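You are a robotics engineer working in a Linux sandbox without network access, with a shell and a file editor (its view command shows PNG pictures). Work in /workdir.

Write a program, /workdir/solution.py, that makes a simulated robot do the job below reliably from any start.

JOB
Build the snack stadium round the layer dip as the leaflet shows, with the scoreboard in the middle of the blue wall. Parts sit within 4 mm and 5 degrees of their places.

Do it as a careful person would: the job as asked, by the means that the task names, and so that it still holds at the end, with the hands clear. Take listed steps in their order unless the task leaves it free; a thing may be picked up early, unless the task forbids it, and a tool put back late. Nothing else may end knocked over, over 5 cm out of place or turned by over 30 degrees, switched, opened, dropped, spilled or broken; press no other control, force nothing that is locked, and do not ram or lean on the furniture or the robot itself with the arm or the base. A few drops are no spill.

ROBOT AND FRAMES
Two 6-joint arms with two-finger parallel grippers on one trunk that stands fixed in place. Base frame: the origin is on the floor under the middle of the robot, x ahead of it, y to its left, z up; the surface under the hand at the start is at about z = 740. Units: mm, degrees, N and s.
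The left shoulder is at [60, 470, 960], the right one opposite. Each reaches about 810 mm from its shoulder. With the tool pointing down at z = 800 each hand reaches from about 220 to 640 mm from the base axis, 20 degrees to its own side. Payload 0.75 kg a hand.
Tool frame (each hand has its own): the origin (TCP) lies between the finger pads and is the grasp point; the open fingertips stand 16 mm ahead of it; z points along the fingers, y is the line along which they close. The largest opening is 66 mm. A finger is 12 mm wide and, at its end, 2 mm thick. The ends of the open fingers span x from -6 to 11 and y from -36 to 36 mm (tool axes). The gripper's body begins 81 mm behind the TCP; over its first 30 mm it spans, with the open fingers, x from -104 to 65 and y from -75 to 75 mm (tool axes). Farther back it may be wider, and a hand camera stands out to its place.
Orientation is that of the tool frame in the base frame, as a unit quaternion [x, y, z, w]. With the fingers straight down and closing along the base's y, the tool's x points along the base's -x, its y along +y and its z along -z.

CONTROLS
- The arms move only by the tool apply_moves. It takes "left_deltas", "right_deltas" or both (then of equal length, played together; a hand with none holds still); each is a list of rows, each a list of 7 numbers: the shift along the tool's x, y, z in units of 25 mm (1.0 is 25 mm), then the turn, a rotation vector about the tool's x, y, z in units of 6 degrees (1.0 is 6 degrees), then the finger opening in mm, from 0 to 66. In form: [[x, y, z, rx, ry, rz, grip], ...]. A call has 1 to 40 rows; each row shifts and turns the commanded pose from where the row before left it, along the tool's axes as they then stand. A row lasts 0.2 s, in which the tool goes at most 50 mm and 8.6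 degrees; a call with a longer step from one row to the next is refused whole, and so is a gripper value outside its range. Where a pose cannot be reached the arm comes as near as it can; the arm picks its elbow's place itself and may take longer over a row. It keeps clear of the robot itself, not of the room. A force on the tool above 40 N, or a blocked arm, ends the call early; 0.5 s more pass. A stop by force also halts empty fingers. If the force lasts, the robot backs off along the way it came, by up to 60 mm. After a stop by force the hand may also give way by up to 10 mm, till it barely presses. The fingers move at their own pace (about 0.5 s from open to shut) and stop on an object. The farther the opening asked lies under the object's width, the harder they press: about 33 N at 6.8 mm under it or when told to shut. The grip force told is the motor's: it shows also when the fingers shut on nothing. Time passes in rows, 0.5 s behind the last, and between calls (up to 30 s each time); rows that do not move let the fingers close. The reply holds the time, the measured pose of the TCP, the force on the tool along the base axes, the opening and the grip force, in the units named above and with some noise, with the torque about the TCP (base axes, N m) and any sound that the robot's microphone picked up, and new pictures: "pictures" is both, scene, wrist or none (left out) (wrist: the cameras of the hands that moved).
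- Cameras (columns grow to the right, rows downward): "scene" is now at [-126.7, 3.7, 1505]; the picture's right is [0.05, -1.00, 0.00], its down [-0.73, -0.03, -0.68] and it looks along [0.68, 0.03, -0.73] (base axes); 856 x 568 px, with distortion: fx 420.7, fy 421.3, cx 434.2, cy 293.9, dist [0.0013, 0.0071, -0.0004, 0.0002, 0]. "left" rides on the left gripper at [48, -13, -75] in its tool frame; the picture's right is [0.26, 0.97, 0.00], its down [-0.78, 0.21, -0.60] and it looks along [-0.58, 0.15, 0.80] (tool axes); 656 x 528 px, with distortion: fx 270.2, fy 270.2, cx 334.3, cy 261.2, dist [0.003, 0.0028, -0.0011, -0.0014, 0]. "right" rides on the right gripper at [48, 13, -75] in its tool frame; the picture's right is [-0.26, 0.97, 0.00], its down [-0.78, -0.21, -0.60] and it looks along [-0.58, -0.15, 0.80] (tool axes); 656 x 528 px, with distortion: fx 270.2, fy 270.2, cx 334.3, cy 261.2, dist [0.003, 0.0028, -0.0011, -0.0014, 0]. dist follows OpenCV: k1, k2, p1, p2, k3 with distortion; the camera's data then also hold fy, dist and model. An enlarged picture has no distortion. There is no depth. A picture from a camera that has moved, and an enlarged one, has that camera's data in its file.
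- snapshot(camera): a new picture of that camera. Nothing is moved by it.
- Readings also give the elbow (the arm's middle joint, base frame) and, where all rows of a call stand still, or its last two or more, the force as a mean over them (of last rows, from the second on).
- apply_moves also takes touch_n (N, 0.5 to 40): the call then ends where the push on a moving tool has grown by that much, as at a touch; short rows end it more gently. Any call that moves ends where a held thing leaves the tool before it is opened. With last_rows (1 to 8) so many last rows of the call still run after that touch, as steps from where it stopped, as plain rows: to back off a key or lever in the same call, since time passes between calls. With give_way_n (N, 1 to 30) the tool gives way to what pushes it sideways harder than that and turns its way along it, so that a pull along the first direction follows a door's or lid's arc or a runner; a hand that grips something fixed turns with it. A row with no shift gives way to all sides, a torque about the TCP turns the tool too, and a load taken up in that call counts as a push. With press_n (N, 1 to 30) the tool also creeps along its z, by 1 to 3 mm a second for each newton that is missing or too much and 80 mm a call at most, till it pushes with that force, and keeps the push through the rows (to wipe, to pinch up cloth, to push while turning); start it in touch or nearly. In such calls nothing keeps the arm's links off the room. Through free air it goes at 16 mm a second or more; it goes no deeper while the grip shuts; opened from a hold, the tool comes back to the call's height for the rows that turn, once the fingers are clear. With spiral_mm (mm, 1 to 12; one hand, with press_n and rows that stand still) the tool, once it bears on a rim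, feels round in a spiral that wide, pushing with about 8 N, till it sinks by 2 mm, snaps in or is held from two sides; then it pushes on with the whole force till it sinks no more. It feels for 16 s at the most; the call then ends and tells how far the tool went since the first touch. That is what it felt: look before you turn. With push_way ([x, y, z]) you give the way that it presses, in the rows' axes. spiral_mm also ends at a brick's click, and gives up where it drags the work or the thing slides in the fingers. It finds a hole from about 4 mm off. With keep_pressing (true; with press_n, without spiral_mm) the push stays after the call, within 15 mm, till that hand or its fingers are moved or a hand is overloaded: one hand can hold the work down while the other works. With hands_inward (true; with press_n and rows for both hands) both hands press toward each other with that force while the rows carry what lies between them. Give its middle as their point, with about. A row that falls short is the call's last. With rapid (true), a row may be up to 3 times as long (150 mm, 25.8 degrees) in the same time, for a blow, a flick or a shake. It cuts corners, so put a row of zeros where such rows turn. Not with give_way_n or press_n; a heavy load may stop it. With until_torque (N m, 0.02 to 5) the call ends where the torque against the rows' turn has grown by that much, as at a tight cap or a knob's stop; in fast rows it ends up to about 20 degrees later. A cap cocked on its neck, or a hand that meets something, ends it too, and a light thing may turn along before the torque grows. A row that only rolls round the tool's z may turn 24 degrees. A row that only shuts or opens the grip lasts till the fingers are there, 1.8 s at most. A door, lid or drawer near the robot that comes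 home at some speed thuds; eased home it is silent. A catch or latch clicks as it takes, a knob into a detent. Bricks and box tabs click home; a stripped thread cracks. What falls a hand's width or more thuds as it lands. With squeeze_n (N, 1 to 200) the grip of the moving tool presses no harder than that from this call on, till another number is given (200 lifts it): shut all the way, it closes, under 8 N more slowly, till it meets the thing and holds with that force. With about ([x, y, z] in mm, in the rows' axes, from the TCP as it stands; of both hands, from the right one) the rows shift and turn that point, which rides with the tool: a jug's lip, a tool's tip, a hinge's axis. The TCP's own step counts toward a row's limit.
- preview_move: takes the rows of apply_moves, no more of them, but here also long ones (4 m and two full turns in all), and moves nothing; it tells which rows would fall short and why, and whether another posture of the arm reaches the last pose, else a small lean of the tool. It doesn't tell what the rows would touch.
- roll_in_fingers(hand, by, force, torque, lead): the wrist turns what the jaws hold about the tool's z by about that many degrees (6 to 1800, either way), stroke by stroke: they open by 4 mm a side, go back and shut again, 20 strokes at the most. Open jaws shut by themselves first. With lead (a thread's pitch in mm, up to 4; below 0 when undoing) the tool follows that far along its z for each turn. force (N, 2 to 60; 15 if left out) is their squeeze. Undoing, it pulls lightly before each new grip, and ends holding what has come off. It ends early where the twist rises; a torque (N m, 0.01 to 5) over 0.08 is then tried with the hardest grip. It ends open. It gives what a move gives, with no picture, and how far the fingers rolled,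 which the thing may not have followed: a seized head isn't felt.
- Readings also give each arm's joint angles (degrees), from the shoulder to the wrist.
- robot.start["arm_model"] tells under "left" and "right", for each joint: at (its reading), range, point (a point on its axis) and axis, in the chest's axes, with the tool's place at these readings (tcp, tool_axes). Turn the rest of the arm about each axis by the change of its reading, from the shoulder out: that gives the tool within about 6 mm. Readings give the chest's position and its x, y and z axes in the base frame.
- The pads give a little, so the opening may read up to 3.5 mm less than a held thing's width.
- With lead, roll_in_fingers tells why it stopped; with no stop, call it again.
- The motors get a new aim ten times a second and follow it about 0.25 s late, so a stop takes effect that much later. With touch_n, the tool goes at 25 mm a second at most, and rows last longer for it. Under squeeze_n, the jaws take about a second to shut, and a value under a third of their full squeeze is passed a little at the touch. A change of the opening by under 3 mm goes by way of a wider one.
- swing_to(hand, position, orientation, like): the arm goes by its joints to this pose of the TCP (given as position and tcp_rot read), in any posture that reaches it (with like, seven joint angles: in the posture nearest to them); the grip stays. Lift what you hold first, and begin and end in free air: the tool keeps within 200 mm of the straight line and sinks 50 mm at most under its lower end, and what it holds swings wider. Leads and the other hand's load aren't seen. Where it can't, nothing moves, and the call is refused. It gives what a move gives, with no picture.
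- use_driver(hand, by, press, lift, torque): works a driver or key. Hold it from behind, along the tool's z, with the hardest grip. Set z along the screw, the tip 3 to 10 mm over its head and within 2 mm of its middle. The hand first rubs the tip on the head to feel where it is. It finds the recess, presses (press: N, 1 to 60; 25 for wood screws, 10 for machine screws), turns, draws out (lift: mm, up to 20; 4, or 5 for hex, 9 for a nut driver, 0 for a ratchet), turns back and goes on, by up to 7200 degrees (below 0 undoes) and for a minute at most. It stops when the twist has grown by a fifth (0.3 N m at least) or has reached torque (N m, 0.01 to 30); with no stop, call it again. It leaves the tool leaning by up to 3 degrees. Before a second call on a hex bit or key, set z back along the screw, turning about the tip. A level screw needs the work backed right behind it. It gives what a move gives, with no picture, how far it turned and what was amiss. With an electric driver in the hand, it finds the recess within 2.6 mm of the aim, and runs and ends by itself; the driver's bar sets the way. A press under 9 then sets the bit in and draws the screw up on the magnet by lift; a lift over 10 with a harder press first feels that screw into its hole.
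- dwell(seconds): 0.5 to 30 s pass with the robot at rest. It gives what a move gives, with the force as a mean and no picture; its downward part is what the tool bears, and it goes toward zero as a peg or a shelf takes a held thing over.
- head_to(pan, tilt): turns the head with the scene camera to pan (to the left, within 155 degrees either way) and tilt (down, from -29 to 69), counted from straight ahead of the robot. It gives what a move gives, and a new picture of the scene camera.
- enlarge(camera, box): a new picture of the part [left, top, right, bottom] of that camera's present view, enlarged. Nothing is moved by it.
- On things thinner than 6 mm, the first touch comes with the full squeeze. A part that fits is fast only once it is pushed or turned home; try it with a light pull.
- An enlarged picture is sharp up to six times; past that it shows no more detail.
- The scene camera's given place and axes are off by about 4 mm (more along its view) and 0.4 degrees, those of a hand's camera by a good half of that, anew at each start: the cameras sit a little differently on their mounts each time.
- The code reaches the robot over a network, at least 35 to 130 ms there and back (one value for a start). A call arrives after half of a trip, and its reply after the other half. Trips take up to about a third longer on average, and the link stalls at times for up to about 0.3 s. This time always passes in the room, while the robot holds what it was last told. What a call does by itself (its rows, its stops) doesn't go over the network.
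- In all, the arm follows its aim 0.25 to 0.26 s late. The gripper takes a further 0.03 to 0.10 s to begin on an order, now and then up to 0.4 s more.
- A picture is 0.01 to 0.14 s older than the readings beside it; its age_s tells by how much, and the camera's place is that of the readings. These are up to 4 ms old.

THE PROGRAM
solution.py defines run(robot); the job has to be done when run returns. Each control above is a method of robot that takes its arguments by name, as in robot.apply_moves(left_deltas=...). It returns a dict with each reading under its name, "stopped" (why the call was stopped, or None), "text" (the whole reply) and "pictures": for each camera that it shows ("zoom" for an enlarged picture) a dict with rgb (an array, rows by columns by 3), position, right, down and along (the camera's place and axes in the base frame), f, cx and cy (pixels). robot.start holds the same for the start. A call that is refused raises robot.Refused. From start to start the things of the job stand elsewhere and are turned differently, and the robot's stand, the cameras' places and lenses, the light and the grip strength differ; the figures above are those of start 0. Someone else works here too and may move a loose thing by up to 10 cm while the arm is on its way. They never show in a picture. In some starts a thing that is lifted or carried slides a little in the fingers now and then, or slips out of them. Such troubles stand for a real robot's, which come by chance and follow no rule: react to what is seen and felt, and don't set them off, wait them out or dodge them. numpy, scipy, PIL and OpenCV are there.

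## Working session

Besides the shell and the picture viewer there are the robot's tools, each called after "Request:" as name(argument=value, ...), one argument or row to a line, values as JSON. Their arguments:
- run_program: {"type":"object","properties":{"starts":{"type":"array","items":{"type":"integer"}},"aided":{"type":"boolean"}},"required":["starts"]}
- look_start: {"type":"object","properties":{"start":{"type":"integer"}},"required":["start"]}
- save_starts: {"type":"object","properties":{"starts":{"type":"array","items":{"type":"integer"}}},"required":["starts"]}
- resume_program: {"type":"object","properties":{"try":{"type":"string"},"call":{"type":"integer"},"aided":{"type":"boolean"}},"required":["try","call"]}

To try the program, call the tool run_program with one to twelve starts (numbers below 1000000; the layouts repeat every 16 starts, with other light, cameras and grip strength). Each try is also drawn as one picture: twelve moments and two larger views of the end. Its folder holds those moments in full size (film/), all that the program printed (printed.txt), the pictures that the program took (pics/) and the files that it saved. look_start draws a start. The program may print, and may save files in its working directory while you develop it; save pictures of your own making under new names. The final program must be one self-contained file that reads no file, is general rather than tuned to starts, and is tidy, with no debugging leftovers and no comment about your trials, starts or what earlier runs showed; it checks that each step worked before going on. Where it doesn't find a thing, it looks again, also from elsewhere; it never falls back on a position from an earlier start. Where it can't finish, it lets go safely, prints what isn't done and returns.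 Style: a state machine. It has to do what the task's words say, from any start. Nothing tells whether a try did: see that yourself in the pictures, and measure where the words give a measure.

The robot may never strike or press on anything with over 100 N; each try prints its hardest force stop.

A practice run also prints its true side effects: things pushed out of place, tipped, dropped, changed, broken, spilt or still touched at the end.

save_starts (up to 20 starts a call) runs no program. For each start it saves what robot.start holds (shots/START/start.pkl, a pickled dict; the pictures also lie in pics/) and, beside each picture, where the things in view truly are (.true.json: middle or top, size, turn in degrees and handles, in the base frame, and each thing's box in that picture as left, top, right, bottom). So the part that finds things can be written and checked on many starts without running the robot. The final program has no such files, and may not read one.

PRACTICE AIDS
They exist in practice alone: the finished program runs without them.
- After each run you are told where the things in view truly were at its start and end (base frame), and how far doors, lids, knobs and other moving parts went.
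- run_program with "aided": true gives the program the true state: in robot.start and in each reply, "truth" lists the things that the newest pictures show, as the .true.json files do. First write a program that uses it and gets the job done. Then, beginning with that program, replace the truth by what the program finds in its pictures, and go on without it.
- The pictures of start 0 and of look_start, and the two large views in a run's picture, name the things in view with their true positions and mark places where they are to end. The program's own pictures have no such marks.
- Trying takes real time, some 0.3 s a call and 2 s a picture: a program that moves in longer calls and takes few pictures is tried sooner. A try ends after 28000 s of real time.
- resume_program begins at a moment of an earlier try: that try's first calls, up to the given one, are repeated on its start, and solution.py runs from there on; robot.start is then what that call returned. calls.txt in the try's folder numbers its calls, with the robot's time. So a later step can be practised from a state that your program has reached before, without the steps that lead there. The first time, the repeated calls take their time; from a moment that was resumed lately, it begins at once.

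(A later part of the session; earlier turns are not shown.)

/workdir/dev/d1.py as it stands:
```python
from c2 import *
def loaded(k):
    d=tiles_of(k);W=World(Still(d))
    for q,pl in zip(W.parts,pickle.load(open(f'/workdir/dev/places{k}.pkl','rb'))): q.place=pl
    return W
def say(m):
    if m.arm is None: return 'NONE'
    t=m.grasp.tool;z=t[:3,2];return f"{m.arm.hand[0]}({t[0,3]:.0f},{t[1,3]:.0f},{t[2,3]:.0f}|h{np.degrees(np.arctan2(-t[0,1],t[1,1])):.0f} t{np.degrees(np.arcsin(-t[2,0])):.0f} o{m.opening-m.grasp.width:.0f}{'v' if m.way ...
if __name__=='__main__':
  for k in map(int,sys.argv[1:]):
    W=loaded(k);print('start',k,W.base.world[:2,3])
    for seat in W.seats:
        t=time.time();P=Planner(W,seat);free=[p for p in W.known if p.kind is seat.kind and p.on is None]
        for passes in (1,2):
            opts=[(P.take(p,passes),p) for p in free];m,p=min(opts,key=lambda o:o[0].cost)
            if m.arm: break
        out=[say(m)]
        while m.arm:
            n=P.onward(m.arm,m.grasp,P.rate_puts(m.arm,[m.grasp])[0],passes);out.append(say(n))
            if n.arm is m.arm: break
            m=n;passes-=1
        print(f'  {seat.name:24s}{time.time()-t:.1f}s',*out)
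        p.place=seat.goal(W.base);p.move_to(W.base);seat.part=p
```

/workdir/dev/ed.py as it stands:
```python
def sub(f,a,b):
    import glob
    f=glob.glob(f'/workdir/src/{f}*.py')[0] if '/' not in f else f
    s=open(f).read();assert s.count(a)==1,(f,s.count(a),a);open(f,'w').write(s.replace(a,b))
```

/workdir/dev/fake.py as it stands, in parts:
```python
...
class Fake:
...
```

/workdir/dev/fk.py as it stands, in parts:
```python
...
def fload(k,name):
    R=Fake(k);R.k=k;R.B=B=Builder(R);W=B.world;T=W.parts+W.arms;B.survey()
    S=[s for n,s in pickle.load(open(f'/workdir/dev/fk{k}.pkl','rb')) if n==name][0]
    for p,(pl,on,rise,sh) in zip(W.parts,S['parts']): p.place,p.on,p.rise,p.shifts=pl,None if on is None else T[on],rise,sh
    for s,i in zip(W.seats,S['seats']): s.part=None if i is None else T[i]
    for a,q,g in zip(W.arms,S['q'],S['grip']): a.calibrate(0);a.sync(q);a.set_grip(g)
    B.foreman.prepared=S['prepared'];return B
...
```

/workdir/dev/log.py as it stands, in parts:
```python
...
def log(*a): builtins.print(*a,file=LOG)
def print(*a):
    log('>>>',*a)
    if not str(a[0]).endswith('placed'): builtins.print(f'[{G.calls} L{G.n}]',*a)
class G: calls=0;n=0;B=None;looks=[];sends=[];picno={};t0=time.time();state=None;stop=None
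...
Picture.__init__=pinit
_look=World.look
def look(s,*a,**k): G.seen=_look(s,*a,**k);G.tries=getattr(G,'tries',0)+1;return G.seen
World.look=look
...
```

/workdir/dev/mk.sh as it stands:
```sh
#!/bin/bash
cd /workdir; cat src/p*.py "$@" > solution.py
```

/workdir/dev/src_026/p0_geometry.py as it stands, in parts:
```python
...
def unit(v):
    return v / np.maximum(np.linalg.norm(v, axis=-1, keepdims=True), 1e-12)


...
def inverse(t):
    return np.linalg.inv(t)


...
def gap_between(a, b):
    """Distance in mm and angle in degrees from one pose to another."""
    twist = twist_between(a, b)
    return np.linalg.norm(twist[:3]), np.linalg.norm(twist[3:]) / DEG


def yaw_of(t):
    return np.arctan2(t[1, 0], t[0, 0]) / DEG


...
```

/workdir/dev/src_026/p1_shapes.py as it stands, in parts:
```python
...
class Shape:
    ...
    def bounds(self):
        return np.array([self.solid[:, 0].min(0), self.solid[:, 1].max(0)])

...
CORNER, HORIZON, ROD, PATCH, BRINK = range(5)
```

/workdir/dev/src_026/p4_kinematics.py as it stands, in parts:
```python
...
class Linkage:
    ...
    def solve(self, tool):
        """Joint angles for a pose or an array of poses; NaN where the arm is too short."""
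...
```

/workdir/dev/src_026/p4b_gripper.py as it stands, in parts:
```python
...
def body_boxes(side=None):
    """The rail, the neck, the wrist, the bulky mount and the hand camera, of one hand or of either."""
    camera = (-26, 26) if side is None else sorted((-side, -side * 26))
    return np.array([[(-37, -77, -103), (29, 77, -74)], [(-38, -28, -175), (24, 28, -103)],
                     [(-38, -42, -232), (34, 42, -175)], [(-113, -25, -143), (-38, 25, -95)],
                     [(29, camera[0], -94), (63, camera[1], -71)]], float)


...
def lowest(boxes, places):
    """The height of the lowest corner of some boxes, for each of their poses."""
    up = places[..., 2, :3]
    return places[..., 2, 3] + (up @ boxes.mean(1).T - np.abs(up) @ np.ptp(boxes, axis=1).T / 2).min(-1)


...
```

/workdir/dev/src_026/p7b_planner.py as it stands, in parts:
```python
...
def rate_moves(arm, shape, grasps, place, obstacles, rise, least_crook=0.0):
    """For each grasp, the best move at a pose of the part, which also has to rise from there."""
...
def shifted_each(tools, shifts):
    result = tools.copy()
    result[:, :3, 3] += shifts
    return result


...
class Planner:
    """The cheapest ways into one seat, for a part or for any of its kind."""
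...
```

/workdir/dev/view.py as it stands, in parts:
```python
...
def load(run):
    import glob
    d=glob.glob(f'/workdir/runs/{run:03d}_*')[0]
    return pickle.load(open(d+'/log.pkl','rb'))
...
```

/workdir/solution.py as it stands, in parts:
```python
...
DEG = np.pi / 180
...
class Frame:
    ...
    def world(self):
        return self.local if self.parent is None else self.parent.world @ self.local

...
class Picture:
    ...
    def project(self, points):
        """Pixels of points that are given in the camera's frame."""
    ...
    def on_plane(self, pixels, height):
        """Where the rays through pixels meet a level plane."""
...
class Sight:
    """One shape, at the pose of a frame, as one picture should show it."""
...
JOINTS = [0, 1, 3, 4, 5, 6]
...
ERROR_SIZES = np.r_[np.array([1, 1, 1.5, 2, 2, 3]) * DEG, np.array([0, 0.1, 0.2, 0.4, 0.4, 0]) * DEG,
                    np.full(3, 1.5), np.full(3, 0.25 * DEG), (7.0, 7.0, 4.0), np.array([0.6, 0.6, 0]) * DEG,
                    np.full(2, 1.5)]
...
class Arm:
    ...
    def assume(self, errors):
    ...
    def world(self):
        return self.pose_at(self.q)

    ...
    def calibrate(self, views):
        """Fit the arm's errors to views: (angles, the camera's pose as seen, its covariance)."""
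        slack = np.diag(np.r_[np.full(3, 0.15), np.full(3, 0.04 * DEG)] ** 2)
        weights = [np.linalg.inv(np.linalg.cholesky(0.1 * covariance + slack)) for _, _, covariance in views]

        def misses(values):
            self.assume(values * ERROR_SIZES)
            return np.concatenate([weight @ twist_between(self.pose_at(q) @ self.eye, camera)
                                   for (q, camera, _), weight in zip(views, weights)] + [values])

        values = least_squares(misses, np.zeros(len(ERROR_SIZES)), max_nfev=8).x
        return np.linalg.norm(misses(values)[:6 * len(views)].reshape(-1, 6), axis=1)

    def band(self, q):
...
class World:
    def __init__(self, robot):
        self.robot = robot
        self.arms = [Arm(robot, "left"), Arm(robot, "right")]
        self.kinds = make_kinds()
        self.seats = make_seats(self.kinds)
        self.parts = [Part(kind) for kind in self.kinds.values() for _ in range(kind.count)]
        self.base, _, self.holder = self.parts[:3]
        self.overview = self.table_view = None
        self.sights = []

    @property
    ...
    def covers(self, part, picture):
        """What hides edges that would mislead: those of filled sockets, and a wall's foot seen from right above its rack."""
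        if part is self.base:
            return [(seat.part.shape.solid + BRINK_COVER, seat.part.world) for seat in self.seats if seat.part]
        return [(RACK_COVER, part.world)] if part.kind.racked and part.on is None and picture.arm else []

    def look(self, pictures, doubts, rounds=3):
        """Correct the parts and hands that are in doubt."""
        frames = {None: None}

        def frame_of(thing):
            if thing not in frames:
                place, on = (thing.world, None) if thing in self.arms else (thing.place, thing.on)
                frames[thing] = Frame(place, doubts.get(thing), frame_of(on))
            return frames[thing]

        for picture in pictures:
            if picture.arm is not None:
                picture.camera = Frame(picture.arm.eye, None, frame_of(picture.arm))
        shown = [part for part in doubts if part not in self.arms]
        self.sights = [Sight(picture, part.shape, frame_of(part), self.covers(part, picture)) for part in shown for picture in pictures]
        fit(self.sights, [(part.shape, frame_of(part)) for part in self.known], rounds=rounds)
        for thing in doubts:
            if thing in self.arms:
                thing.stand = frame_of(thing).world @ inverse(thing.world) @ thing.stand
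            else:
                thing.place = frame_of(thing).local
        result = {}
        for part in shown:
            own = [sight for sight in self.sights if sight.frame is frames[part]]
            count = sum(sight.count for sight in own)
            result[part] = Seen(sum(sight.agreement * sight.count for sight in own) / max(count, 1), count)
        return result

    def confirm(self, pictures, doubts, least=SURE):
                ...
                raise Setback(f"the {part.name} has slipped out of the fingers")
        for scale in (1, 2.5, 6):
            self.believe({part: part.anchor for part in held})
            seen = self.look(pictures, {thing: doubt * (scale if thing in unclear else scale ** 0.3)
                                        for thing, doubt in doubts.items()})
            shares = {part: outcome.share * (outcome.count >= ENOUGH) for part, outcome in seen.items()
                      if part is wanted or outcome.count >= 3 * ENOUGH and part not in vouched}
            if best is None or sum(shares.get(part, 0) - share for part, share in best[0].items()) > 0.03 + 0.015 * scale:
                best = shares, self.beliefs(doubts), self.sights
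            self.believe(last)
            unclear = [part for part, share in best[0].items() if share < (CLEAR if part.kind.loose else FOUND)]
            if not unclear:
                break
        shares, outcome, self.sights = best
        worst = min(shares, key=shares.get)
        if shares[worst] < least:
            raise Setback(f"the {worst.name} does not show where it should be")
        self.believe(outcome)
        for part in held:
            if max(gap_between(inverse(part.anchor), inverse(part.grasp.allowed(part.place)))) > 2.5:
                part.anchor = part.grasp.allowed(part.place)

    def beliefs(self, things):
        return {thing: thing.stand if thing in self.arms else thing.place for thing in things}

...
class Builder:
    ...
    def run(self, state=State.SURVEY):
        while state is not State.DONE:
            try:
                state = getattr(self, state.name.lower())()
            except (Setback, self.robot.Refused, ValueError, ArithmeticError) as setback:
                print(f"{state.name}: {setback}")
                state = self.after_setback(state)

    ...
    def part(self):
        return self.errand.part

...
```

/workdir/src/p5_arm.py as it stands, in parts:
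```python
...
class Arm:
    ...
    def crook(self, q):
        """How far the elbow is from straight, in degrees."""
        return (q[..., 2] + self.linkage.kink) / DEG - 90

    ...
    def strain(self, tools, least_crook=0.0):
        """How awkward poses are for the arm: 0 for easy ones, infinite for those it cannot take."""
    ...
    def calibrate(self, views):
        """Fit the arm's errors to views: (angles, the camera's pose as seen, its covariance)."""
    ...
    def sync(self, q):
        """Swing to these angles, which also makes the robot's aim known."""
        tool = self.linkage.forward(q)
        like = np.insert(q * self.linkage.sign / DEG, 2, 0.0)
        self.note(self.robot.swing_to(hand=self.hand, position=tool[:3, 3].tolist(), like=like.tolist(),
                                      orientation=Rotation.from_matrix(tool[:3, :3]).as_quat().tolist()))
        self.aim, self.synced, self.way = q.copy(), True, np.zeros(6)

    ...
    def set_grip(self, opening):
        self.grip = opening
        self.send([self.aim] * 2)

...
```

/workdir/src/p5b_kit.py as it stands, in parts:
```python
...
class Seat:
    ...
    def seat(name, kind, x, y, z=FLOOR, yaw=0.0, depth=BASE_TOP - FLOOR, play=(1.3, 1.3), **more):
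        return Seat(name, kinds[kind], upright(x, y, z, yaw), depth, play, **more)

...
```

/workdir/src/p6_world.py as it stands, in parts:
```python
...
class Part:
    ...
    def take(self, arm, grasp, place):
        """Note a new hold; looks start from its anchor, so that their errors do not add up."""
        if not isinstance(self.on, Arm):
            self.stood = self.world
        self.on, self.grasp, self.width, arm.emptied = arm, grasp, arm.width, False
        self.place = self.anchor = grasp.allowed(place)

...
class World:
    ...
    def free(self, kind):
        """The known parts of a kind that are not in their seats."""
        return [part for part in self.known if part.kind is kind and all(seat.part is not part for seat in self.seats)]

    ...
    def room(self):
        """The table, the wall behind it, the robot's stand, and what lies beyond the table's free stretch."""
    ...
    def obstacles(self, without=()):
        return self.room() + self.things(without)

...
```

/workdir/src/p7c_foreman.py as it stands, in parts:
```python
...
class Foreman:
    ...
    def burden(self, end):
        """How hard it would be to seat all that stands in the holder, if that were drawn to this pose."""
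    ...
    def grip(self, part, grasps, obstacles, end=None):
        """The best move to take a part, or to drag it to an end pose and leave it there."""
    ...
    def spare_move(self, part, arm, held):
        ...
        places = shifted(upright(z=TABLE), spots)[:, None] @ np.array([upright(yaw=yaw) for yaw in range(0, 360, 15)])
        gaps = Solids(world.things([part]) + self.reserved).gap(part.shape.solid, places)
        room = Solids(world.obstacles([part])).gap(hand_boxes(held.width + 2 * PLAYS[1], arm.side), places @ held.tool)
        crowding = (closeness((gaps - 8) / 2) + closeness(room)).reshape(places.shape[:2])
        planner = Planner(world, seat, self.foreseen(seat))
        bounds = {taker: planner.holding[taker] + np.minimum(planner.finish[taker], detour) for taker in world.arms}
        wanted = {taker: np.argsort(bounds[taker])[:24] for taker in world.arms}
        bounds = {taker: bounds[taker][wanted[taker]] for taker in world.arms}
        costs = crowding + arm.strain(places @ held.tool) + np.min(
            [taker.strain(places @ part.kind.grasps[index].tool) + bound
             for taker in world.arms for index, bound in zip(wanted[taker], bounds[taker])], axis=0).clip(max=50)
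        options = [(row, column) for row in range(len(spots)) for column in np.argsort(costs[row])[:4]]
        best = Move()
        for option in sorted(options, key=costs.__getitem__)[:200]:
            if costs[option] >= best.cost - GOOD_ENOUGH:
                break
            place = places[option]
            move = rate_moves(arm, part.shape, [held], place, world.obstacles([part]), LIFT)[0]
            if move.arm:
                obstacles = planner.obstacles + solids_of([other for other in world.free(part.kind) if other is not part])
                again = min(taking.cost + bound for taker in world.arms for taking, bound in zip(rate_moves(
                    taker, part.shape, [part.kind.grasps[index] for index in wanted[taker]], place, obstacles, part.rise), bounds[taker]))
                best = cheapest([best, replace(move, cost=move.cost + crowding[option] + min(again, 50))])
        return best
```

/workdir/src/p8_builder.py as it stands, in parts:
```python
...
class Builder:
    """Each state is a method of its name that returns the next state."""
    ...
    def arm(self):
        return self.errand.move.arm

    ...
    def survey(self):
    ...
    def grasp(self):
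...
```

```bash
cd /workdir; sed -n 402,418p solution.py; sed -n 750,800p solution.py; grep -n "sights\|on_plane\|limits" dev/log.py dev/rp.py dev/fake.py | cut -c1-120; awk 'length>132' solution.py | wc -l
```

```text
        """The corners of a box of the picture's shape that shows some points, enlarged that much at most."""
        pixels = self.pixels(points)
        half = self.size * np.clip((np.ptp(pixels, axis=0) / 2 + margin) / self.size, 0.5 / zoom, 0.5).max()
        middle = np.clip((pixels.min(0) + pixels.max(0)) / 2, half, self.size - half)
        return middle - half, middle + half

    def on_plane(self, pixels, height):
        """Where the rays through pixels meet a level plane."""
        pixels = np.asarray(pixels, float)
        rays = np.concatenate([(pixels - self.centre) / self.focal, np.ones_like(pixels[..., :1])], -1)
        rays[..., :2] -= (self.project(rays * 100) - pixels) / self.focal
        eye = self.camera.world
        rays = rays @ eye[:3, :3].T
        return eye[:3, 3] + rays * (height - eye[2, 3]) / np.minimum(rays[..., 2:], -1e-3)

    def hide(self, pieces, margin, side=np.min):
        """Note how far the view is clear: to the near or the far side of convex pieces, each given by its corners."""
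    result[..., one, one] = result[..., two, two] = np.cos(angle)
    result[..., two, one] = np.sin(angle)
    result[..., one, two] = -np.sin(angle)
    return result


class Linkage:
    """Waist, shoulder, elbow, forearm roll, wrist pitch and twist, in radians."""

    def __init__(self, start, hand):
        model = start["arm_model"][hand]
        chest = pose(start["chest position"], np.array(start["chest axes"]).T)
        points = carry(chest, model["point"])
        self.shoulder, elbow, wrist = points[1], points[3], points[5]
        self.home = chest @ pose(model["tcp"], Rotation.from_matrix(np.array(model["tool_axes"]).T).as_matrix())
        self.upper = np.linalg.norm(elbow - self.shoulder)
        self.fore = np.linalg.norm(wrist - elbow)
        self.hand = np.linalg.norm(self.home[:3, 3] - wrist)
        side = np.sign(model["axis"][0][2])
        self.sign = np.array([side, 1, 1, side, 1, side])
        self.kink = np.arcsin((elbow - self.shoulder)[2] / self.upper) + model["at"][1] * DEG
        self.limits = np.sort(np.array(model["range"])[JOINTS] * self.sign[:, None]) * DEG

    def angles(self, reading):
        return np.array(reading)[JOINTS] * self.sign * DEG

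    def links(self, q):
        """The tool's pose, and a point on each joint's axis with that axis."""
        waist = turn_about(2, q[0])
        upper = waist @ turn_about(1, q[1] - self.kink)
        fore = waist @ turn_about(1, q[1] + q[2] - np.pi / 2)
        rolled = fore @ turn_about(0, q[3])
        pitched = rolled @ turn_about(1, q[4])
        elbow = self.shoulder + self.upper * upper[:, 0]
        wrist = elbow + self.fore * fore[:, 0]
        tool = pose(wrist + self.hand * pitched[:, 0], pitched @ turn_about(0, q[5]) @ TOOL_AXES)
        points = np.array([self.shoulder, self.shoulder, elbow, wrist, wrist, wrist])
        return tool, points, np.array([Z, waist[:, 1], waist[:, 1], fore[:, 0], rolled[:, 1], pitched[:, 0]])

    def forward(self, q):
        return self.links(q)[0]

    def jacobian(self, q, at=None):
        tool, points, axes = self.links(q)
        return np.vstack([np.cross(axes, (tool[:3, 3] if at is None else at) - points).T, axes.T])

    def solve(self, tool):
        """Joint angles for a pose or an array of poses; NaN where the arm is too short."""
        reach = tool[..., :3, 3] - self.hand * tool[..., :3, 2] - self.shoulder
        out, up = np.hypot(reach[..., 0], reach[..., 1]), reach[..., 2]
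        span = np.hypot(out, up)
dev/log.py:25:def drawn(pic,sights):
dev/log.py:27:    for s in sights:
dev/log.py:56:        im=np.hstack([cv2.resize(drawn(p,s.sights),None,fx=528/p.rgb.shape[0],fy=528/p.rgb.shape[0],interp
dev/log.py:62:                sg=[g for g in s.sights if g.shape is t.shape and (t.on in s.arms or np.abs(g.frame.prior-
dev/rp.py:37:def drawn(pic,sights):
dev/rp.py:39:    for s in sights:
dev/rp.py:47:def crop(p,sights,pt,mm,dots=True):
dev/rp.py:51:    for g in sights:
dev/fake.py:30:            lim=s.K[h].limits;qs=np.array(qs)
7
```

```bash
cd /workdir/dev; export OMP_NUM_THREADS=1; cat > e.py <<'EOF'
from ed import sub
sub('p3_','''    def on_plane(self, pixels, height):
        """Where the rays through pixels meet a level plane."""
        pixels = np.asarray(pixels, float)
        rays = np.concatenate([(pixels - self.centre) / self.focal, np.ones_like(pixels[..., :1])], -1)
        rays[..., :2] -= (self.project(rays * 100) - pixels) / self.focal
        eye = self.camera.world
        rays = rays @ eye[:3, :3].T
        return eye[:3, 3] + rays * (height - eye[2, 3]) / np.minimum(rays[..., 2:], -1e-3)

''','')
sub('p4_','''        self.limits = np.sort(np.array(model["range"])[JOINTS] * self.sign[:, None]) * DEG
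''','')
sub('/workdir/dev/fake.py','lim=s.K[h].limits;','lim=np.sort(np.array(s.start["arm_model"][h]["range"])[JOINTS]*s.K[h].sign[:,None])*DEG;')
sub('p6','        self.sights = []\n','')
sub('p6','''        self.sights = [Sight(picture, part.shape, frame_of(part), self.covers(part, picture)) for part in shown for picture in pictures]
        fit(self.sights,''','''        sights = [Sight(picture, part.shape, frame_of(part), self.covers(part, picture)) for part in shown for picture in pictures]
        fit(sights,''')
sub('p6','for sight in self.sights if','for sight in sights if')
sub('p6','best = shares, self.beliefs(doubts), self.sights','best = shares, self.beliefs(doubts)')
sub('p6','shares, outcome, self.sights = best','shares, outcome = best')
sub('p5_','''        values = least_squares(misses, np.zeros(len(ERROR_SIZES)), max_nfev=8).x
        return np.linalg.norm(misses(values)[:6 * len(views)].reshape(-1, 6), axis=1)
''','''        self.assume(least_squares(misses, np.zeros(len(ERROR_SIZES)), max_nfev=8).x * ERROR_SIZES)
''')
sub('p8','except (Setback, self.robot.Refused, ValueError, ArithmeticError) as setback:','except Exception as setback:')
sub('/workdir/dev/log.py','_look=World.look\n','''_fit=fit
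def fit(sights,*a,**k):
    if G.B: G.B.world.sights=sights
    return _fit(sights,*a,**k)
_look=World.look
''')
EOF
python3 e.py && ./mk.sh && awk 'length>132{print FILENAME": "$0}' ../src/*.py; grep -n "def fit" -A6 ../solution.py; cat ../src/p7_motion.py
```

```text
../src/p2_parts.py:             shape.add_edge(root + 0.9 * s * Y, tip + 0.9 * s * Y, s * Y, way * unit(np.cross(tip - root, Y)), kind=HORIZON, colour="orange")
../src/p7c_foreman.py:             for part in sorted(world.free(seat.kind), key=lambda part: (part.shifts, abs(part.world[1, 3] - world.base.world[1, 3]))):
../src/p7c_foreman.py:         least, end = min(((self.burden(end) + gap_between(end, holder.world)[0] / 6, end) for end in ends), key=lambda option: option[0])
../src/p7c_foreman.py:                 takes = [move for arm in world.arms for move in rate_moves(arm, part.shape, part.kind.grasps, way[-1], obstacles, part.rise)]
../src/p7c_foreman.py:                     taker, part.shape, [part.kind.grasps[index] for index in wanted[taker]], place, obstacles, part.rise), bounds[taker]))
../src/p8_builder.py: CALIBRATION_VIEWS = [(0, 0, 200, 120), (-60, 15, 190, 90), (60, 20, 190, 90), (0, 35, 220, 0), (-115, -10, 170, 120), (90, 0, 170, 140)]
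567:def fit(sights, solids=(), search=True, rounds=3):
568-    """Move the free frames until the sights agree with their pictures.
569-
570-    Solids are (shape, frame) pairs that may hide an edge."""
571-    frames = [f for s in sights for f in s.frame.chain + s.picture.camera.chain if len(f.value)]
572-    frames = list(dict.fromkeys(frames))
573-    ends = np.cumsum([len(f.value) for f in frames])
# ---------------------------------------------------------------------------
# Travel: clear paths through free air
# ---------------------------------------------------------------------------

TRAVEL_GAP = 14.0


class Pilot:
    """Takes an arm, and what it holds, up over all parts and down to a pose."""

    def __init__(self, world, arm):
        self.arm, self.cargo, self.headroom = arm, world.cargo(arm), world.headroom
        self.bodies = [(hand_boxes(max(arm.grip, arm.width), arm.side), np.eye(4))]
        if self.cargo:
            self.bodies.append((self.cargo.shape.solid, self.cargo.place))
        self.things = Solids(world.things([self.cargo]) + world.other(arm).solids())
        self.room = Solids(world.room())

    def lowest(self, tool):
        return min(lowest(boxes, tool @ place) for boxes, place in self.bodies)

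    def levelled(self, tool):
        if not (self.cargo and self.cargo.kind.level):
            return tool
        up = (tool @ self.cargo.place)[:3, 2]
        return nudged(tool, np.r_[0, 0, 0, unit(np.cross(up, Z)) * np.arccos(np.clip(up[2], -1, 1))])

    def climb(self, tool):
        """Joint angles from a pose up to the headroom, drawn in on the way as far as there is room."""
        arm, rise = self.arm, max(0.0, self.headroom - self.lowest(tool))
        heights = np.linspace(0, rise, int(np.ceil(rise / 15)) + 1)
        free = next((h for h in heights if self.gap(arm.reach(shifted(tool, Z * h))[None]) > 0), 0)
        paths = [np.array([arm.reach(arm.eased(shifted(tool, Z * h), slope * max(h - free, 0))) for h in heights])
                 for slope in (0.6, 0.3, 0)]
        return max(paths, key=lambda path: min(self.gap(path[len(path) > 1:]), 3))

    def cruise(self, tools):
        """Joint angles from pose to pose, kept level and above the headroom."""
        corners = np.array([self.arm.angles_for(tool) for tool in tools])
        if not np.isfinite(corners).all():
            return corners
        path = [corners[0]]
        for a, b in zip(corners, corners[1:]):
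            for q in np.linspace(a, b, int(np.abs(b - a).max() / (3 * DEG)) + 2)[1:]:
                tool = self.levelled(self.arm.pose_at(q))
                rise = max(0.0, self.headroom - self.lowest(tool))
                plain = rise < 0.1 and not (self.cargo and self.cargo.kind.level)
                path.append(q if plain else self.arm.angles_for(self.arm.eased(shifted(tool, Z * rise))))

    def gap(self, path):
        """The least gap along a path; minus infinity if the arm cannot follow it."""
        if not np.isfinite(path).all() or np.abs(np.diff(path, axis=0)).max(initial=0) > 30 * DEG:
            return -np.inf
        tools = np.array([self.arm.pose_at(q) for q in path])
        boxes, places = zip(*(self.arm.link_solids(q)[0] for q in path))
        return min(self.things.gap(boxes[0], np.array(places)).min(),
                   *(solids.gap(boxes, tools @ place).min() for solids in (self.things, self.room) for boxes, place in self.bodies))

    def detours(self, tool):
        return [[], [self.arm.eased(shifted(tool, Z * 90))], [self.arm.eased(shifted(tool, -80 * tool[:3, 2]))]]

    def way_down(self, tool):
        path = self.climb(tool)[::-1]
        if self.gap(path) < 0:
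            raise Setback(f"the way down is not clear for the {self.arm.hand} arm")
        return path

    def way_up(self):
        """From where the arm is; by the shoulder alone if it is too far stretched to rise straight."""
        arm, path = self.arm, self.climb(self.arm.world)
        if np.isfinite(path).all():
            return path
        return np.array([arm.nodded(arm.q, arm.world[:3, 3], 15.0 * step) for step in range(len(path))])

    def path_to(self, tool):
        rising, sinking = self.way_up(), self.way_down(tool)
        up, down = self.arm.pose_at(rising[-1]), self.arm.pose_at(sinking[0])
        hub = self.arm.eased(self.levelled(pose((400, 380 * self.arm.side, 1080), tool_turn(-20 * self.arm.side, 25))))
        wanted = min(TRAVEL_GAP, self.gap(rising[-1:]) - 1, self.gap(sinking[:1]) - 1)
        best_gap, best = -np.inf, None
        for middle, first, last in itertools.product(([], [hub]), self.detours(up), self.detours(down)):
            path = self.cruise([up, *first, *middle, *last, down])
            gap = self.gap(path)
            if gap > best_gap:
                best_gap, best = gap, path
            if gap >= wanted:
                break
        if best_gap < min(4.0, wanted):
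            raise Setback(f"no clear path for the {self.arm.hand} arm")
        return [*rising[1:], *best[1:], *sinking]

    def rise(self):
        self.arm.swing(self.way_up(), 0.3)

    def over(self, tool):
        return self.arm.pose_at(self.way_down(tool)[0])

    def sink(self, tool):
        self.arm.swing(self.way_down(tool), 0.3)

    def go(self, tool):
        self.arm.swing(self.path_to(tool), 0.7 if self.cargo else 1.0)
```

```bash
cd /workdir/dev; export OMP_NUM_THREADS=1; cat > e.py <<'EOF'
from ed import sub
sub('p2','''way * unit(np.cross(tip - root, Y)), kind=HORIZON, colour="orange")''','''way * unit(np.cross(tip - root, Y)),
                           kind=HORIZON, colour="orange")''')
sub('p7c','''            for part in sorted(world.free(seat.kind), key=lambda part: (part.shifts, abs(part.world[1, 3] - world.base.world[1, 3]))):
''','''            middle = world.base.world[1, 3]
            for part in sorted(world.free(seat.kind), key=lambda part: (part.shifts, abs(part.world[1, 3] - middle))):
''')
sub('p7c','''        least, end = min(((self.burden(end) + gap_between(end, holder.world)[0] / 6, end) for end in ends), key=lambda option: option[0])
''','''        options = [(self.burden(end) + gap_between(end, holder.world)[0] / 6, end) for end in ends]
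        least, end = min(options, key=lambda option: option[0])
''')
sub('p7c','''takes = [move for arm in world.arms for move in rate_moves(''','''takes = [move for arm in world.arms
                         for move in rate_moves(''')
sub('p7c','''                again = min(taking.cost + bound for taker in world.arms for taking, bound in zip(rate_moves(
                    taker, part.shape, [part.kind.grasps[index] for index in wanted[taker]], place, obstacles, part.rise), bounds[taker]))
''','''                again = min(taking.cost + bound for taker in world.arms for taking, bound in zip(
                    rate_moves(taker, part.shape, grasps[taker], place, obstacles, part.rise), bounds[taker]))
''')
sub('p7c','''        costs = crowding + arm.strain(places @ held.tool) + np.min(
            [taker.strain(places @ part.kind.grasps[index].tool) + bound
             for taker in world.arms for index, bound in zip(wanted[taker], bounds[taker])], axis=0).clip(max=50)
''','''        grasps = {taker: [part.kind.grasps[index] for index in wanted[taker]] for taker in world.arms}
        costs = crowding + arm.strain(places @ held.tool) + np.min(
            [taker.strain(places @ grasp.tool) + bound
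             for taker in world.arms for grasp, bound in zip(grasps[taker], bounds[taker])], axis=0).clip(max=50)
''')
sub('p8','(60, 20, 190, 90), (0, 35, 220, 0)','(60, 20, 190, 90),\n                     (0, 35, 220, 0)')
EOF
python3 e.py && ./mk.sh && (for k in 2 10; do SEED=1 timeout 500 python3 fk.py $k > fk_$k.txt 2>&1 & done; wait; grep -hE "^==|^[A-Z_]+: |Error|aside" fk_2.txt fk_10.txt | cut -c1-170)
```

```text
   100 corner post[300. 177.]->aside [3s] l(0,0,46|h-90 t-10 o16z)0.0  [2s] l(0,0,46|h-90 t-10 o16v)0.1 (array([280., 350.]), 45) 
   157 corner post[661. 168.]->aside [2s] l(0,0,74|h-0 t40 o16z)0.8  [2s] l(0,0,74|h-0 t40 o16v)0.5 (array([310., 625.]), 105) 
   198 scoreboard[692.  86.]->aside [2s] l(31,8,46|h-130 t55 o16v)12.8 pinch [1s] l(34,-0,46|h180 t55 o16v)15.0 (array([565., 600.]), -90) 
   574 corner post[611. 271.]->aside [4s] l(0,0,36|h-90 t10 o16z)0.0  [2s] l(0,0,36|h-90 t10 o16v)0.2 (array([280., 125.]), 165) 
   656 corner post[280. 350.]->aside [3s] l(0,0,36|h-90 t-10 o16v)0.0  [1s] l(0,0,36|h-90 t-10 o16v)0.2 (array([280., 125.]), 75) 
== 2 seats 18 sim 1148 calls 522 pics 499 cpu 113
    72 corner post[309.  88.]->aside [21s] l(0,0,36|h180 t-0 o16v)0.0  [2s] l(0,0,36|h180 t-0 o16v)0.1 (array([280., 125.]), 0) 
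   138 corner post[280. 125.]->aside [4s] l(0,0,36|h-0 t-0 o16v)0.0  [2s] l(0,0,36|h-0 t-0 o16v)0.1 (array([370., 350.]), 45) 
   175 corner post[317. 262.]->aside [3s] l(0,0,74|h-90 t-0 o16v)0.4  [2s] l(0,0,74|h-90 t-0 o16v)0.1 (array([280., 325.]), 45) 
   230 scoreboard[659. 190.]->aside [1s] l(-31,3,49|h-40 t35 o16z)11.2 pinch    !! near GRASP left pennant hand -2.7 cargo 9.0
   614 corner post[280. 325.]->aside [3s] l(0,0,46|h180 t10 o16v)0.0  [2s] l(0,0,46|h180 t10 o16v)0.7 (array([280.,  25.]), 90) 
CHOOSE: no corner post can be brought to its place
   698 corner post[370. 350.]->aside [4s] l(0,0,36|h-0 t-0 o16v)0.0  [2s] l(0,0,36|h-0 t-0 o10v)1.8 (array([280.,  25.]), -90)    !! near SET_DOWN left corner post hand 0
CHOOSE: no corner post can be brought to its place
== 10 seats 10 sim 788 calls 378 pics 328 cpu 143
```

```bash
cd /workdir/dev; export OMP_NUM_THREADS=1; grep -v "^   !!" fk_10.txt | sed 's/ *!! near.*//' | cut -c1-170; nproc; cat ../src/p7b_planner.py
```

```text
start 10
    72 corner post[309.  88.]->aside [21s] l(0,0,36|h180 t-0 o16v)0.0  [2s] l(0,0,36|h180 t-0 o16v)0.1 (array([280., 125.]), 0) 
   105 base[489. -61.]->drag[-42. -10.  -5.] [0s] l(60,-125,31|h180 t-40 o16v)0.6

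   138 corner post[280. 125.]->aside [4s] l(0,0,36|h-0 t-0 o16v)0.0  [2s] l(0,0,36|h-0 t-0 o16v)0.1 (array([370., 350.]), 45) 
   175 corner post[317. 262.]->aside [3s] l(0,0,74|h-90 t-0 o16v)0.4  [2s] l(0,0,74|h-90 t-0 o16v)0.1 (array([280., 325.]), 45) 
   205 holder[473. 192.]->drag[-43.   1.   0.] [2s] l(-125,0,25|h-0 t40 o16v)0.5  
   230 scoreboard[659. 190.]->aside [1s] l(-31,3,49|h-40 t35 o16z)11.2 pinch
[1s] l(-31,0,49|h-0 t35 o16v)11.8 (array([295., 100.]), 75) 
   263 dip dish[ 342. -402.]->dip dish [2s] r(72,0,57|h-90 t-0 o16v)0.6
[0s] r(72,0,57|h-90 t-0 o16v)0.3

   306 blue tray[ 518. -402.]->blue tray [1s] r(30,0,39|h180 t10 o16v)5.8
[0s] r(30,0,39|h180 t10 o4z)4.1

   350 red tray[ 444. -391.]->red tray [3s] r(0,0,39|h-0 t10 o16z)4.7
[0s] r(0,0,39|h-0 t10 o4v)4.0

   382 white tray[ 604. -316.]->white tray [1s] r(-30,0,39|h-0 t40 o16z)8.5
[0s] r(-30,0,39|h-0 t40 o16v)6.7     !! lean 3.5950536905300345

   417 black tray[ 622. -446.]->black tray [1s] r(0,0,39|h-0 t-0 o16v)1.9
[0s] r(0,0,39|h-0 t-0 o10v)1.2

   452 goal post[334. 198.]->left goal post [7s] l(0,-25,82|h90 t20 o16z)3.4  [0s] l(0,-25,82|h90 t20 o16v)2.5

   493 goal post[429. 195.]->right goal post [2s] l(0,25,82|h90 t-50 o16v)14.9  [0s] r(0,-25,82|h90 t20 o16z)13.4  [0s] r(0,-25,82|h90 t20 o16v)2.5

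   566 corner post[373. 252.]->far left corner post [1s] l(0,0,46|h-0 t30 o16z)0.3  [0s] l(0,0,46|h-0 t30 o16z)0.1

   614 corner post[280. 325.]->aside [3s] l(0,0,46|h180 t10 o16v)0.0  [2s] l(0,0,46|h180 t10 o16v)0.7 (array([280.,  25.]), 90) 
   648 corner post[280.  25.]->far right corner post [2s] r(0,0,46|h-0 t20 o16v)0.1  [0s] r(0,0,46|h-0 t20 o16v)0.0
CHOOSE: no corner post can be brought to its place

   698 corner post[370. 350.]->aside [4s] l(0,0,36|h-0 t-0 o16v)0.0  [2s] l(0,0,36|h-0 t-0 o10v)1.8 (array([280.,  25.]), -90)

   733 corner post[280.  25.]->near right corner post [2s] r(0,0,46|h180 t20 o16v)0.1  [0s] r(0,0,46|h180 t20 o16v)0.0  CHOOSE: no corner post can be brought to its place
CHOOSE: no corner post can be brought to its place

== 10 seats 10 sim 788 calls 378 pics 328 cpu 143
1
# ---------------------------------------------------------------------------
# Planning: which hand takes a part, by which grasp, and where the other takes it over
# ---------------------------------------------------------------------------

LEAST_GAP = 0.3
PLAYS = (8.0, 5.0, 3.0, 2.0)
WAY_OUT = np.array([0.0, 12, 26, 45, 70])
LIFT = 12.0
HANDOVER_COST = 10.0
GOOD_ENOUGH = 0.7
HANDOVER_SPOTS = np.array([(x, y, 0.0) for x in (350, 430) for y in (-90, 0, 90)])
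LEVEL_TURNS = turn_about(2, np.arange(0, 360, 10) * DEG)
ANY_TURNS = np.array([turn_about(2, yaw * DEG) @ turn_about(1, lean * DEG) @ turn_about(2, spin)
                      for lean, count in ((0, 1), (25, 6), (50, 8), (75, 12), (100, 12), (125, 8))
                      for spin in np.arange(count) * 2 * np.pi / count for yaw in range(0, 360, 20)])


def closeness(gap):
    """The cost of passing things at this gap."""
    return np.where(gap < LEAST_GAP, np.inf, (np.maximum(8 - gap, 0) / 3) ** 2 + 6 * np.maximum(1.5 - gap, 0))


@dataclass
class Move:
    """A hand takes or leaves a part at a pose, with this opening, coming or going along this way."""
    cost: float = np.inf
    arm: Arm = None
    grasp: Grasp = None
    place: np.ndarray = None
    opening: float = WIDEST
    way: np.ndarray = None

    @property
    def tool(self):
        return self.place @ self.grasp.tool

    def backed(self, distance):
        return shifted(self.tool, self.way * distance)

    def resembles(self, arm, grasp):
        return arm is self.arm and max(gap_between(grasp.tool, self.grasp.tool)) < 12

    @property
    def swept(self):
        return [(hand_boxes(self.opening, self.arm.side), self.backed(distance)) for distance in WAY_OUT]


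def cheapest(moves):
    return min(moves, key=lambda move: move.cost, default=Move())


def rate_moves(arm, shape, grasps, place, obstacles, rise, least_crook=0.0):
    """For each grasp, the best move at a pose of the part, which also has to rise from there."""
    moves = [Move() for _ in grasps]
    tools = place @ np.array([grasp.tool for grasp in grasps])
    effort = np.maximum(arm.strain(tools, least_crook), arm.strain(shifted_each(tools, Z * rise)))
    effort[lowest(body_boxes(arm.side), tools) < TABLE + 25] = np.inf
    others, everything = Solids(obstacles), Solids([*obstacles, (shape.solid, place)])
    widths = [(grasp.width, (grasp.squared or grasp).width) for grasp in grasps]
    for width, last in set(widths):
        live = np.flatnonzero(np.isfinite(effort) & [pair == (width, last) for pair in widths])
        shut = hand_boxes(last, arm.side)
        live = live[others.gap(shut, tools[live]) >= LEAST_GAP]
        rising = least_gap(others, shut, tools[live], Z, np.linspace(0, rise, 4))
        for play, ways in itertools.product(PLAYS, (np.tile(Z, (len(live), 1)), -tools[live, :3, 2])):
            opening = min(width + 2 * play, WIDEST)
            gaps = np.minimum(rising, least_gap(everything, hand_boxes(opening, arm.side), tools[live], ways, WAY_OUT))
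            costs = closeness(gaps) + np.maximum(effort[live], arm.strain(shifted_each(tools[live], ways * 45)))
            for index, cost, way in zip(live, costs, ways):
                if cost < moves[index].cost:
                    moves[index] = Move(cost, arm, grasps[index], place, opening, way)
    return moves


def shifted_each(tools, shifts):
    result = tools.copy()
    result[:, :3, 3] += shifts
    return result


def least_gap(solids, boxes, tools, ways, distances):
    return np.min([solids.gap(boxes, shifted_each(tools, ways * distance)) for distance in distances], axis=0)


class Planner:
    """The cheapest ways into one seat, for a part or for any of its kind."""

    def __init__(self, world, seat, obstacles, part=None):
        self.world, self.seat, self.kind, self.obstacles = world, seat, seat.kind, obstacles
        self.part = part or Part(self.kind)
        self.aftermath = 0.0
        self.puts = {arm: self.rate_puts(arm, self.kind.grasps) for arm in world.arms}
        self.holding = {arm: np.array([self.part.holding(arm, grasp) for grasp in self.kind.grasps]) for arm in world.arms}
        self.finish = {arm: np.array([move.cost for move in self.puts[arm]]) for arm in world.arms}

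    def rate_puts(self, arm, grasps):
        goal, crook = self.seat.goal(self.world.base), max(FINE_CROOK, CROOK_PER_KG * self.kind.mass)
        options = [rate_moves(arm, self.kind.shape, grasps, goal @ upright(yaw=yaw), self.obstacles, self.seat.depth + LIFT, crook)
                   for yaw in range(0, 360, self.kind.period)]
        return [replace(move, cost=move.cost + self.part.guiding(arm, grasp))
                for grasp, move in zip(grasps, map(cheapest, zip(*options)))]

    def least_costs(self, arm, passes):
        """For each grasp, a lower bound on the cost from holding the part to having it seated."""
        onward = HANDOVER_COST + self.least_costs(self.world.other(arm), passes - 1).min() if passes else np.inf
        return self.holding[arm] + np.minimum(self.finish[arm], onward)

    @property
    def least_cost(self):
        return min(self.least_costs(arm, 0).min() for arm in self.world.arms)

    def take(self, passes, limit=np.inf):
        """The best way to pick the part up, with the cost of all that follows."""
        part, options = self.part, []
        for arm in self.world.arms:
            moves = rate_moves(arm, part.shape, self.kind.grasps, part.world, self.obstacles, part.rise)
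            options += [(move.cost + bound, move, put)
                        for move, bound, put in zip(moves, self.least_costs(arm, passes), self.puts[arm]) if move.arm]
        best = Move()
        for bound, move, put in sorted(options, key=lambda option: option[0])[:80]:
            limit = min(limit, best.cost - GOOD_ENOUGH)
            if bound >= limit:
                break
            spent = move.cost + part.holding(move.arm, move.grasp)
            rest = self.onward(move.arm, move.grasp, put, passes, limit - spent)
            best = cheapest([best, replace(move, cost=spent + rest.cost)])
        return best

    def onward(self, giver, held, put, passes, limit=np.inf):
        """From a hold: to put the part in its seat, or the other hand's move to take it over."""
        if not passes:
            return put
        best, taker = put, self.world.other(giver)
        bounds = HANDOVER_COST + self.least_costs(taker, passes - 1)
        live = np.flatnonzero(bounds < min(best.cost, limit))
        crowding = self.crowding(giver, held, taker, [self.kind.grasps[index] for index in live])
        for bound, index, crowded in sorted(zip(bounds[live] + crowding, live, crowding))[:30 // passes ** 2]:
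            if bound >= min(best.cost, limit):
                break
            move = self.meeting(giver, held, taker, self.kind.grasps[index])
            spent = HANDOVER_COST + crowded + move.cost + self.holding[taker][index]
            if spent < min(best.cost, limit):
                rest = self.onward(taker, move.grasp, self.puts[taker][index], passes - 1, min(best.cost, limit) - spent)
                best = cheapest([best, replace(move, cost=spent + rest.cost)])
        return best

    def crowding(self, giver, held, taker, grasps):
        """The cost of both hands being on the part, while one comes and the other goes."""
        if not grasps:
            return np.zeros(0)
        tools = np.array([grasp.tool for grasp in grasps])
        staying = Solids([(hand_boxes(held.width, giver.side), held.tool)])
        coming = least_gap(staying, hand_boxes(max(grasp.width for grasp in grasps) + 2 * PLAYS[0], taker.side),
                           tools, -tools[:, :3, 2], WAY_OUT)
        going = Solids([(hand_boxes(held.width + 2 * PLAYS[0], giver.side), held.tool @ pose(-Z * way)) for way in WAY_OUT])
        return closeness(np.minimum(coming, going.gap(hand_boxes(min(grasp.width for grasp in grasps), taker.side), tools)) - 2)

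    def meeting(self, giver, held, taker, grasp):
        """The best pose of the part in the air between the two hands."""
        turns = LEVEL_TURNS if self.kind.level else ANY_TURNS
        turns = turns[(turns @ (grasp.tool - held.tool)[:3, 2])[:, 1] * giver.side > 0.6]
        places = np.tile(np.eye(4), (len(turns), len(HANDOVER_SPOTS), 1, 1))
        places[..., :3, :3] = turns[:, None]
        places[..., :3, 3] = HANDOVER_SPOTS - (turns @ (held.tool + grasp.tool)[:3, 3] / 2)[:, None]
        places = places.reshape(-1, 4, 4)
        if not len(places):
            return Move()
        hand = hand_boxes(WIDEST)
        places[:, 2, 3] += self.world.headroom + 3 - np.min(
            [lowest(hand, places @ held.tool), lowest(hand, places @ grasp.tool), lowest(self.kind.shape.solid, places)], axis=0)
        costs = giver.strain(places @ held.tool) + (1 - places[:, 2, 2]) + np.maximum(
            taker.strain(places @ grasp.tool), taker.strain(places @ grasp.tool @ pose(-Z * WAY_OUT[-1])))
        costs += np.maximum(giver.strain(places @ held.tool @ pose(-Z * WAY_OUT[-1])) - 1, 0)
        place = places[np.argmin(costs)]
        return Move(costs.min(), taker, grasp, place, min(grasp.width + 2 * PLAYS[0], WIDEST), -(place @ grasp.tool)[:3, 2])
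```

```bash
cd /workdir/dev; export OMP_NUM_THREADS=1; cat > t.py <<'EOF'
from fk import *
for name in ('near right corner post','near left corner post'):
    B=fload(10,name);W=B.world;F=B.foreman;seat=W.next_seat
    print(name,[(p.name[:9],p.world[:2,3].round().tolist(),round(yaw_of(p.world)),p.shifts) for p in W.known if p.on is None])
    for p in W.free(seat.kind):
        g=p.kind.grasps+p.kind.pinches
        print('  ',p.world[:2,3].round(),'grip',F.grip(p,g,W.obstacles([p])).cost,'nosmall',F.grip(p,g,W.obstacles(F.small_parts)).cost,'least',Planner(W,seat,W.obstacles([p]),p).least_cost,[Planner(W,seat,W.obstacles([p]),p).take(n).cost for n in (0,1)])
EOF
SEED=1 python3 t.py 2>&1 | cut -c1-700
```

```text
near right corner post [('base', [448.0, -73.0], -94, 1), ('leaflet', [688.0, -309.0], -91, 0), ('holder', [430.0, 193.0], -2, 1), ('corner po', [370.0, 350.0], 45, 2), ('corner po', [681.0, -32.0], 60, 0), ('pennant', [495.0, 190.0], -94, 0), ('pennant', [544.0, 188.0], -92, 0), ('white wal', [551.0, 336.0], 170, 0), ('white wal', [545.0, 300.0], 170, 0), ('blue wall', [558.0, 371.0], 170, 0), ('red wall', [564.0, 407.0], 170, 0), ('scoreboar', [295.0, 100.0], 75, 1)]
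   [370. 350.] grip 1.010549668636587e-11 nosmall 1.010549668636587e-11 least 0.12876659267156865 [inf, inf]
   [681. -32.] grip inf nosmall inf least 0.12876659267156865 [inf, inf]
near left corner post [('base', [448.0, -73.0], -94, 1), ('leaflet', [688.0, -309.0], -91, 0), ('holder', [430.0, 193.0], -2, 1), ('corner po', [681.0, -32.0], 60, 0), ('pennant', [495.0, 190.0], -94, 0), ('pennant', [544.0, 188.0], -92, 0), ('white wal', [551.0, 336.0], 170, 0), ('white wal', [545.0, 300.0], 170, 0), ('blue wall', [558.0, 371.0], 170, 0), ('red wall', [564.0, 407.0], 170, 0), ('scoreboar', [295.0, 100.0], 75, 1)]
   [681. -32.] grip inf nosmall inf least 0.10204081632693482 [inf, inf]
```

```bash
cd /workdir/dev; export OMP_NUM_THREADS=1; cat > t.py <<'EOF'
from fk import *
import fk
def fl(k,i):
    SN=pickle.load(open(f'/workdir/dev/fk{k}.pkl','rb'));R=Fake(k);R.k=k;R.B=B=Builder(R);W=B.world;T=W.parts+W.arms;B.survey();S=SN[i][1]
    for p,(pl,on,rise,sh) in zip(W.parts,S['parts']): p.place,p.on,p.rise,p.shifts=pl,None if on is None else T[on],rise,sh
    for s,j in zip(W.seats,S['seats']): s.part=None if j is None else T[j]
    for a,q,g in zip(W.arms,S['q'],S['grip']): a.calibrate(0);a.sync(q);a.set_grip(g)
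    return B
if __name__=='__main__':
  B=fl(10,6);W=B.world;F=B.foreman
  p=max(W.free(W.kinds['corner post']),key=lambda p:p.world[0,3]);g=p.kind.grasps+p.kind.pinches
  print(p.world[:2,3],yaw_of(p.world),[ (a.errors[:6]/DEG).round(1).tolist()+a.errors[18:21].round(1).tolist() for a in W.arms])
  for nm,obs in (('all',W.obstacles([p])),('room',W.room()),('noleaf',W.obstacles([p,W.parts[1]])),('nobase',W.obstacles([p,W.base]))):
    print(nm,F.grip(p,g,obs).cost)
  for a in W.arms:
    tools=p.world@np.array([x.tool for x in g]);st=a.strain(tools);st2=a.strain(shifted_each(tools,Z*35))
    q=a.model.solve(inverse(a.stand)@tools)-a.errors[:6];cr=a.crook(q)
    for i in np.argsort(-np.nan_to_num(cr,nan=-9))[:14]:
        t=g[i].tool;print(a.hand,'pinch' if g[i].squared else '     ',t[:3,3].round(),'tilt',round(np.degrees(np.arccos(-t[2,2]))),'crook',cr[i].round(),(q[i]/DEG).round(),st[i].round(1),st2[i].round(1),'low',lowest(body_boxes(a.side),tools[i]).round())
EOF
SEED=1 python3 t.py 2>&1 | cut -c1-250; grep -h "ERRAND corner post\[6[6-9]" ../runs/*start{10,26,42}/log.txt
```

```text
[681.19 -31.55] 59.94072119932517 [[0.2, -0.7, 0.7, 0.4, -0.5, 0.9, 0.0, -0.8, 2.1], [0.1, 0.1, 1.6, -1.1, -0.4, 3.1, 0.1, -1.4, 0.9]]
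all inf
room inf
noleaf inf
nobase inf
left       [ 0.  0. 36.] tilt 60 crook nan [-27.  nan  nan  nan  nan  nan] inf inf low 726.0
left       [ 0.  0. 36.] tilt 50 crook nan [-28.  nan  nan  nan  nan  nan] inf inf low 751.0
left       [ 0.  0. 36.] tilt 40 crook nan [-30.  nan  nan  nan  nan  nan] inf inf low 776.0
left       [ 0.  0. 36.] tilt 30 crook nan [-32.  nan  nan  nan  nan  nan] inf inf low 802.0
left       [ 0.  0. 36.] tilt 20 crook nan [-34.  nan  nan  nan  nan  nan] inf inf low 827.0
left       [ 0.  0. 36.] tilt 10 crook nan [-37.  nan  nan  nan  nan  nan] inf inf low 842.0
left       [ 0.  0. 36.] tilt 0 crook nan [-39.  nan  nan  nan  nan  nan] inf inf low 847.0
left       [ 0.  0. 36.] tilt 10 crook nan [-42.  nan  nan  nan  nan  nan] inf inf low 835.0
left       [ 0.  0. 36.] tilt 20 crook nan [-44.  nan  nan  nan  nan  nan] inf inf low 821.0
left       [ 0.  0. 36.] tilt 30 crook nan [-46.  nan  nan  nan  nan  nan] inf inf low 806.0
left       [ 0.  0. 36.] tilt 40 crook nan [-48.  nan  nan  nan  nan  nan] inf inf low 790.0
left       [ 0.  0. 36.] tilt 50 crook nan [-50.  nan  nan  nan  nan  nan] inf inf low 773.0
left       [ 0.  0. 36.] tilt 60 crook nan [-51.  nan  nan  nan  nan  nan] inf inf low 757.0
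left       [ 0.  0. 36.] tilt 70 crook nan [-52.  nan  nan  nan  nan  nan] inf inf low 741.0
right pinch [-5.  3. 76.] tilt 65 crook 33.0 [  37.   68.   44.  -77.    7. -102.] inf inf low 753.0
right pinch [-5.  3. 76.] tilt 65 crook 33.0 [ 37.  68.  44. -77.   7.  78.] inf inf low 788.0
right pinch [-5.  2. 76.] tilt 65 crook 33.0 [34. 68. 44. 76.  6. 99.] inf inf low 753.0
right pinch [-5.  2. 76.] tilt 65 crook 33.0 [ 34.  68.  44.  76.   6. -81.] inf inf low 788.0
right pinch [-5.  4. 76.] tilt 65 crook 28.0 [  40.   70.   40.  -74.   19. -100.] inf 2.8 low 753.0
right pinch [-5.  4. 76.] tilt 65 crook 28.0 [ 40.  70.  40. -74.  19.  80.] inf 2.8 low 788.0
right pinch [-5.  1. 76.] tilt 65 crook 28.0 [ 31.  70.  39.  74.  18. -84.] inf 3.2 low 788.0
right pinch [-5.  1. 76.] tilt 65 crook 28.0 [31. 70. 39. 74. 18. 96.] inf 3.2 low 753.0
right pinch [-4.  2. 78.] tilt 55 crook 21.0 [  37.   70.   32.  -15.   22. -164.] inf 7.2 low 779.0
right pinch [-4.  2. 78.] tilt 55 crook 21.0 [ 37.  70.  32. -15.  22.  16.] inf 4.4 low 807.0
right pinch [-4.  1. 78.] tilt 55 crook 21.0 [ 34.  70.  32.  14.  22. 161.] inf 6.3 low 779.0
right pinch [-4.  1. 78.] tilt 55 crook 21.0 [ 34.  70.  32.  14.  22. -19.] inf 4.6 low 807.0
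right       [ 0.  0. 74.] tilt 80 crook 16.0 [  27.   81.   28.  104.   33. -115.] inf inf low 764.0
right pinch [-4.  5. 76.] tilt 65 crook 15.0 [ 43.  77.  26. -65.  33.  74.] inf inf low 788.0
ERRAND corner post[682. -44.]->aside cpu3 r(-5,1,76|h-10 t65 o16v)7.9 pinch
ERRAND corner post[684. -46.]->aside cpu3 r(-5,1,76|h-10 t65 o10z)8.3 pinchgrep: ../runs/*start10/log.txt: No such file or directory
```

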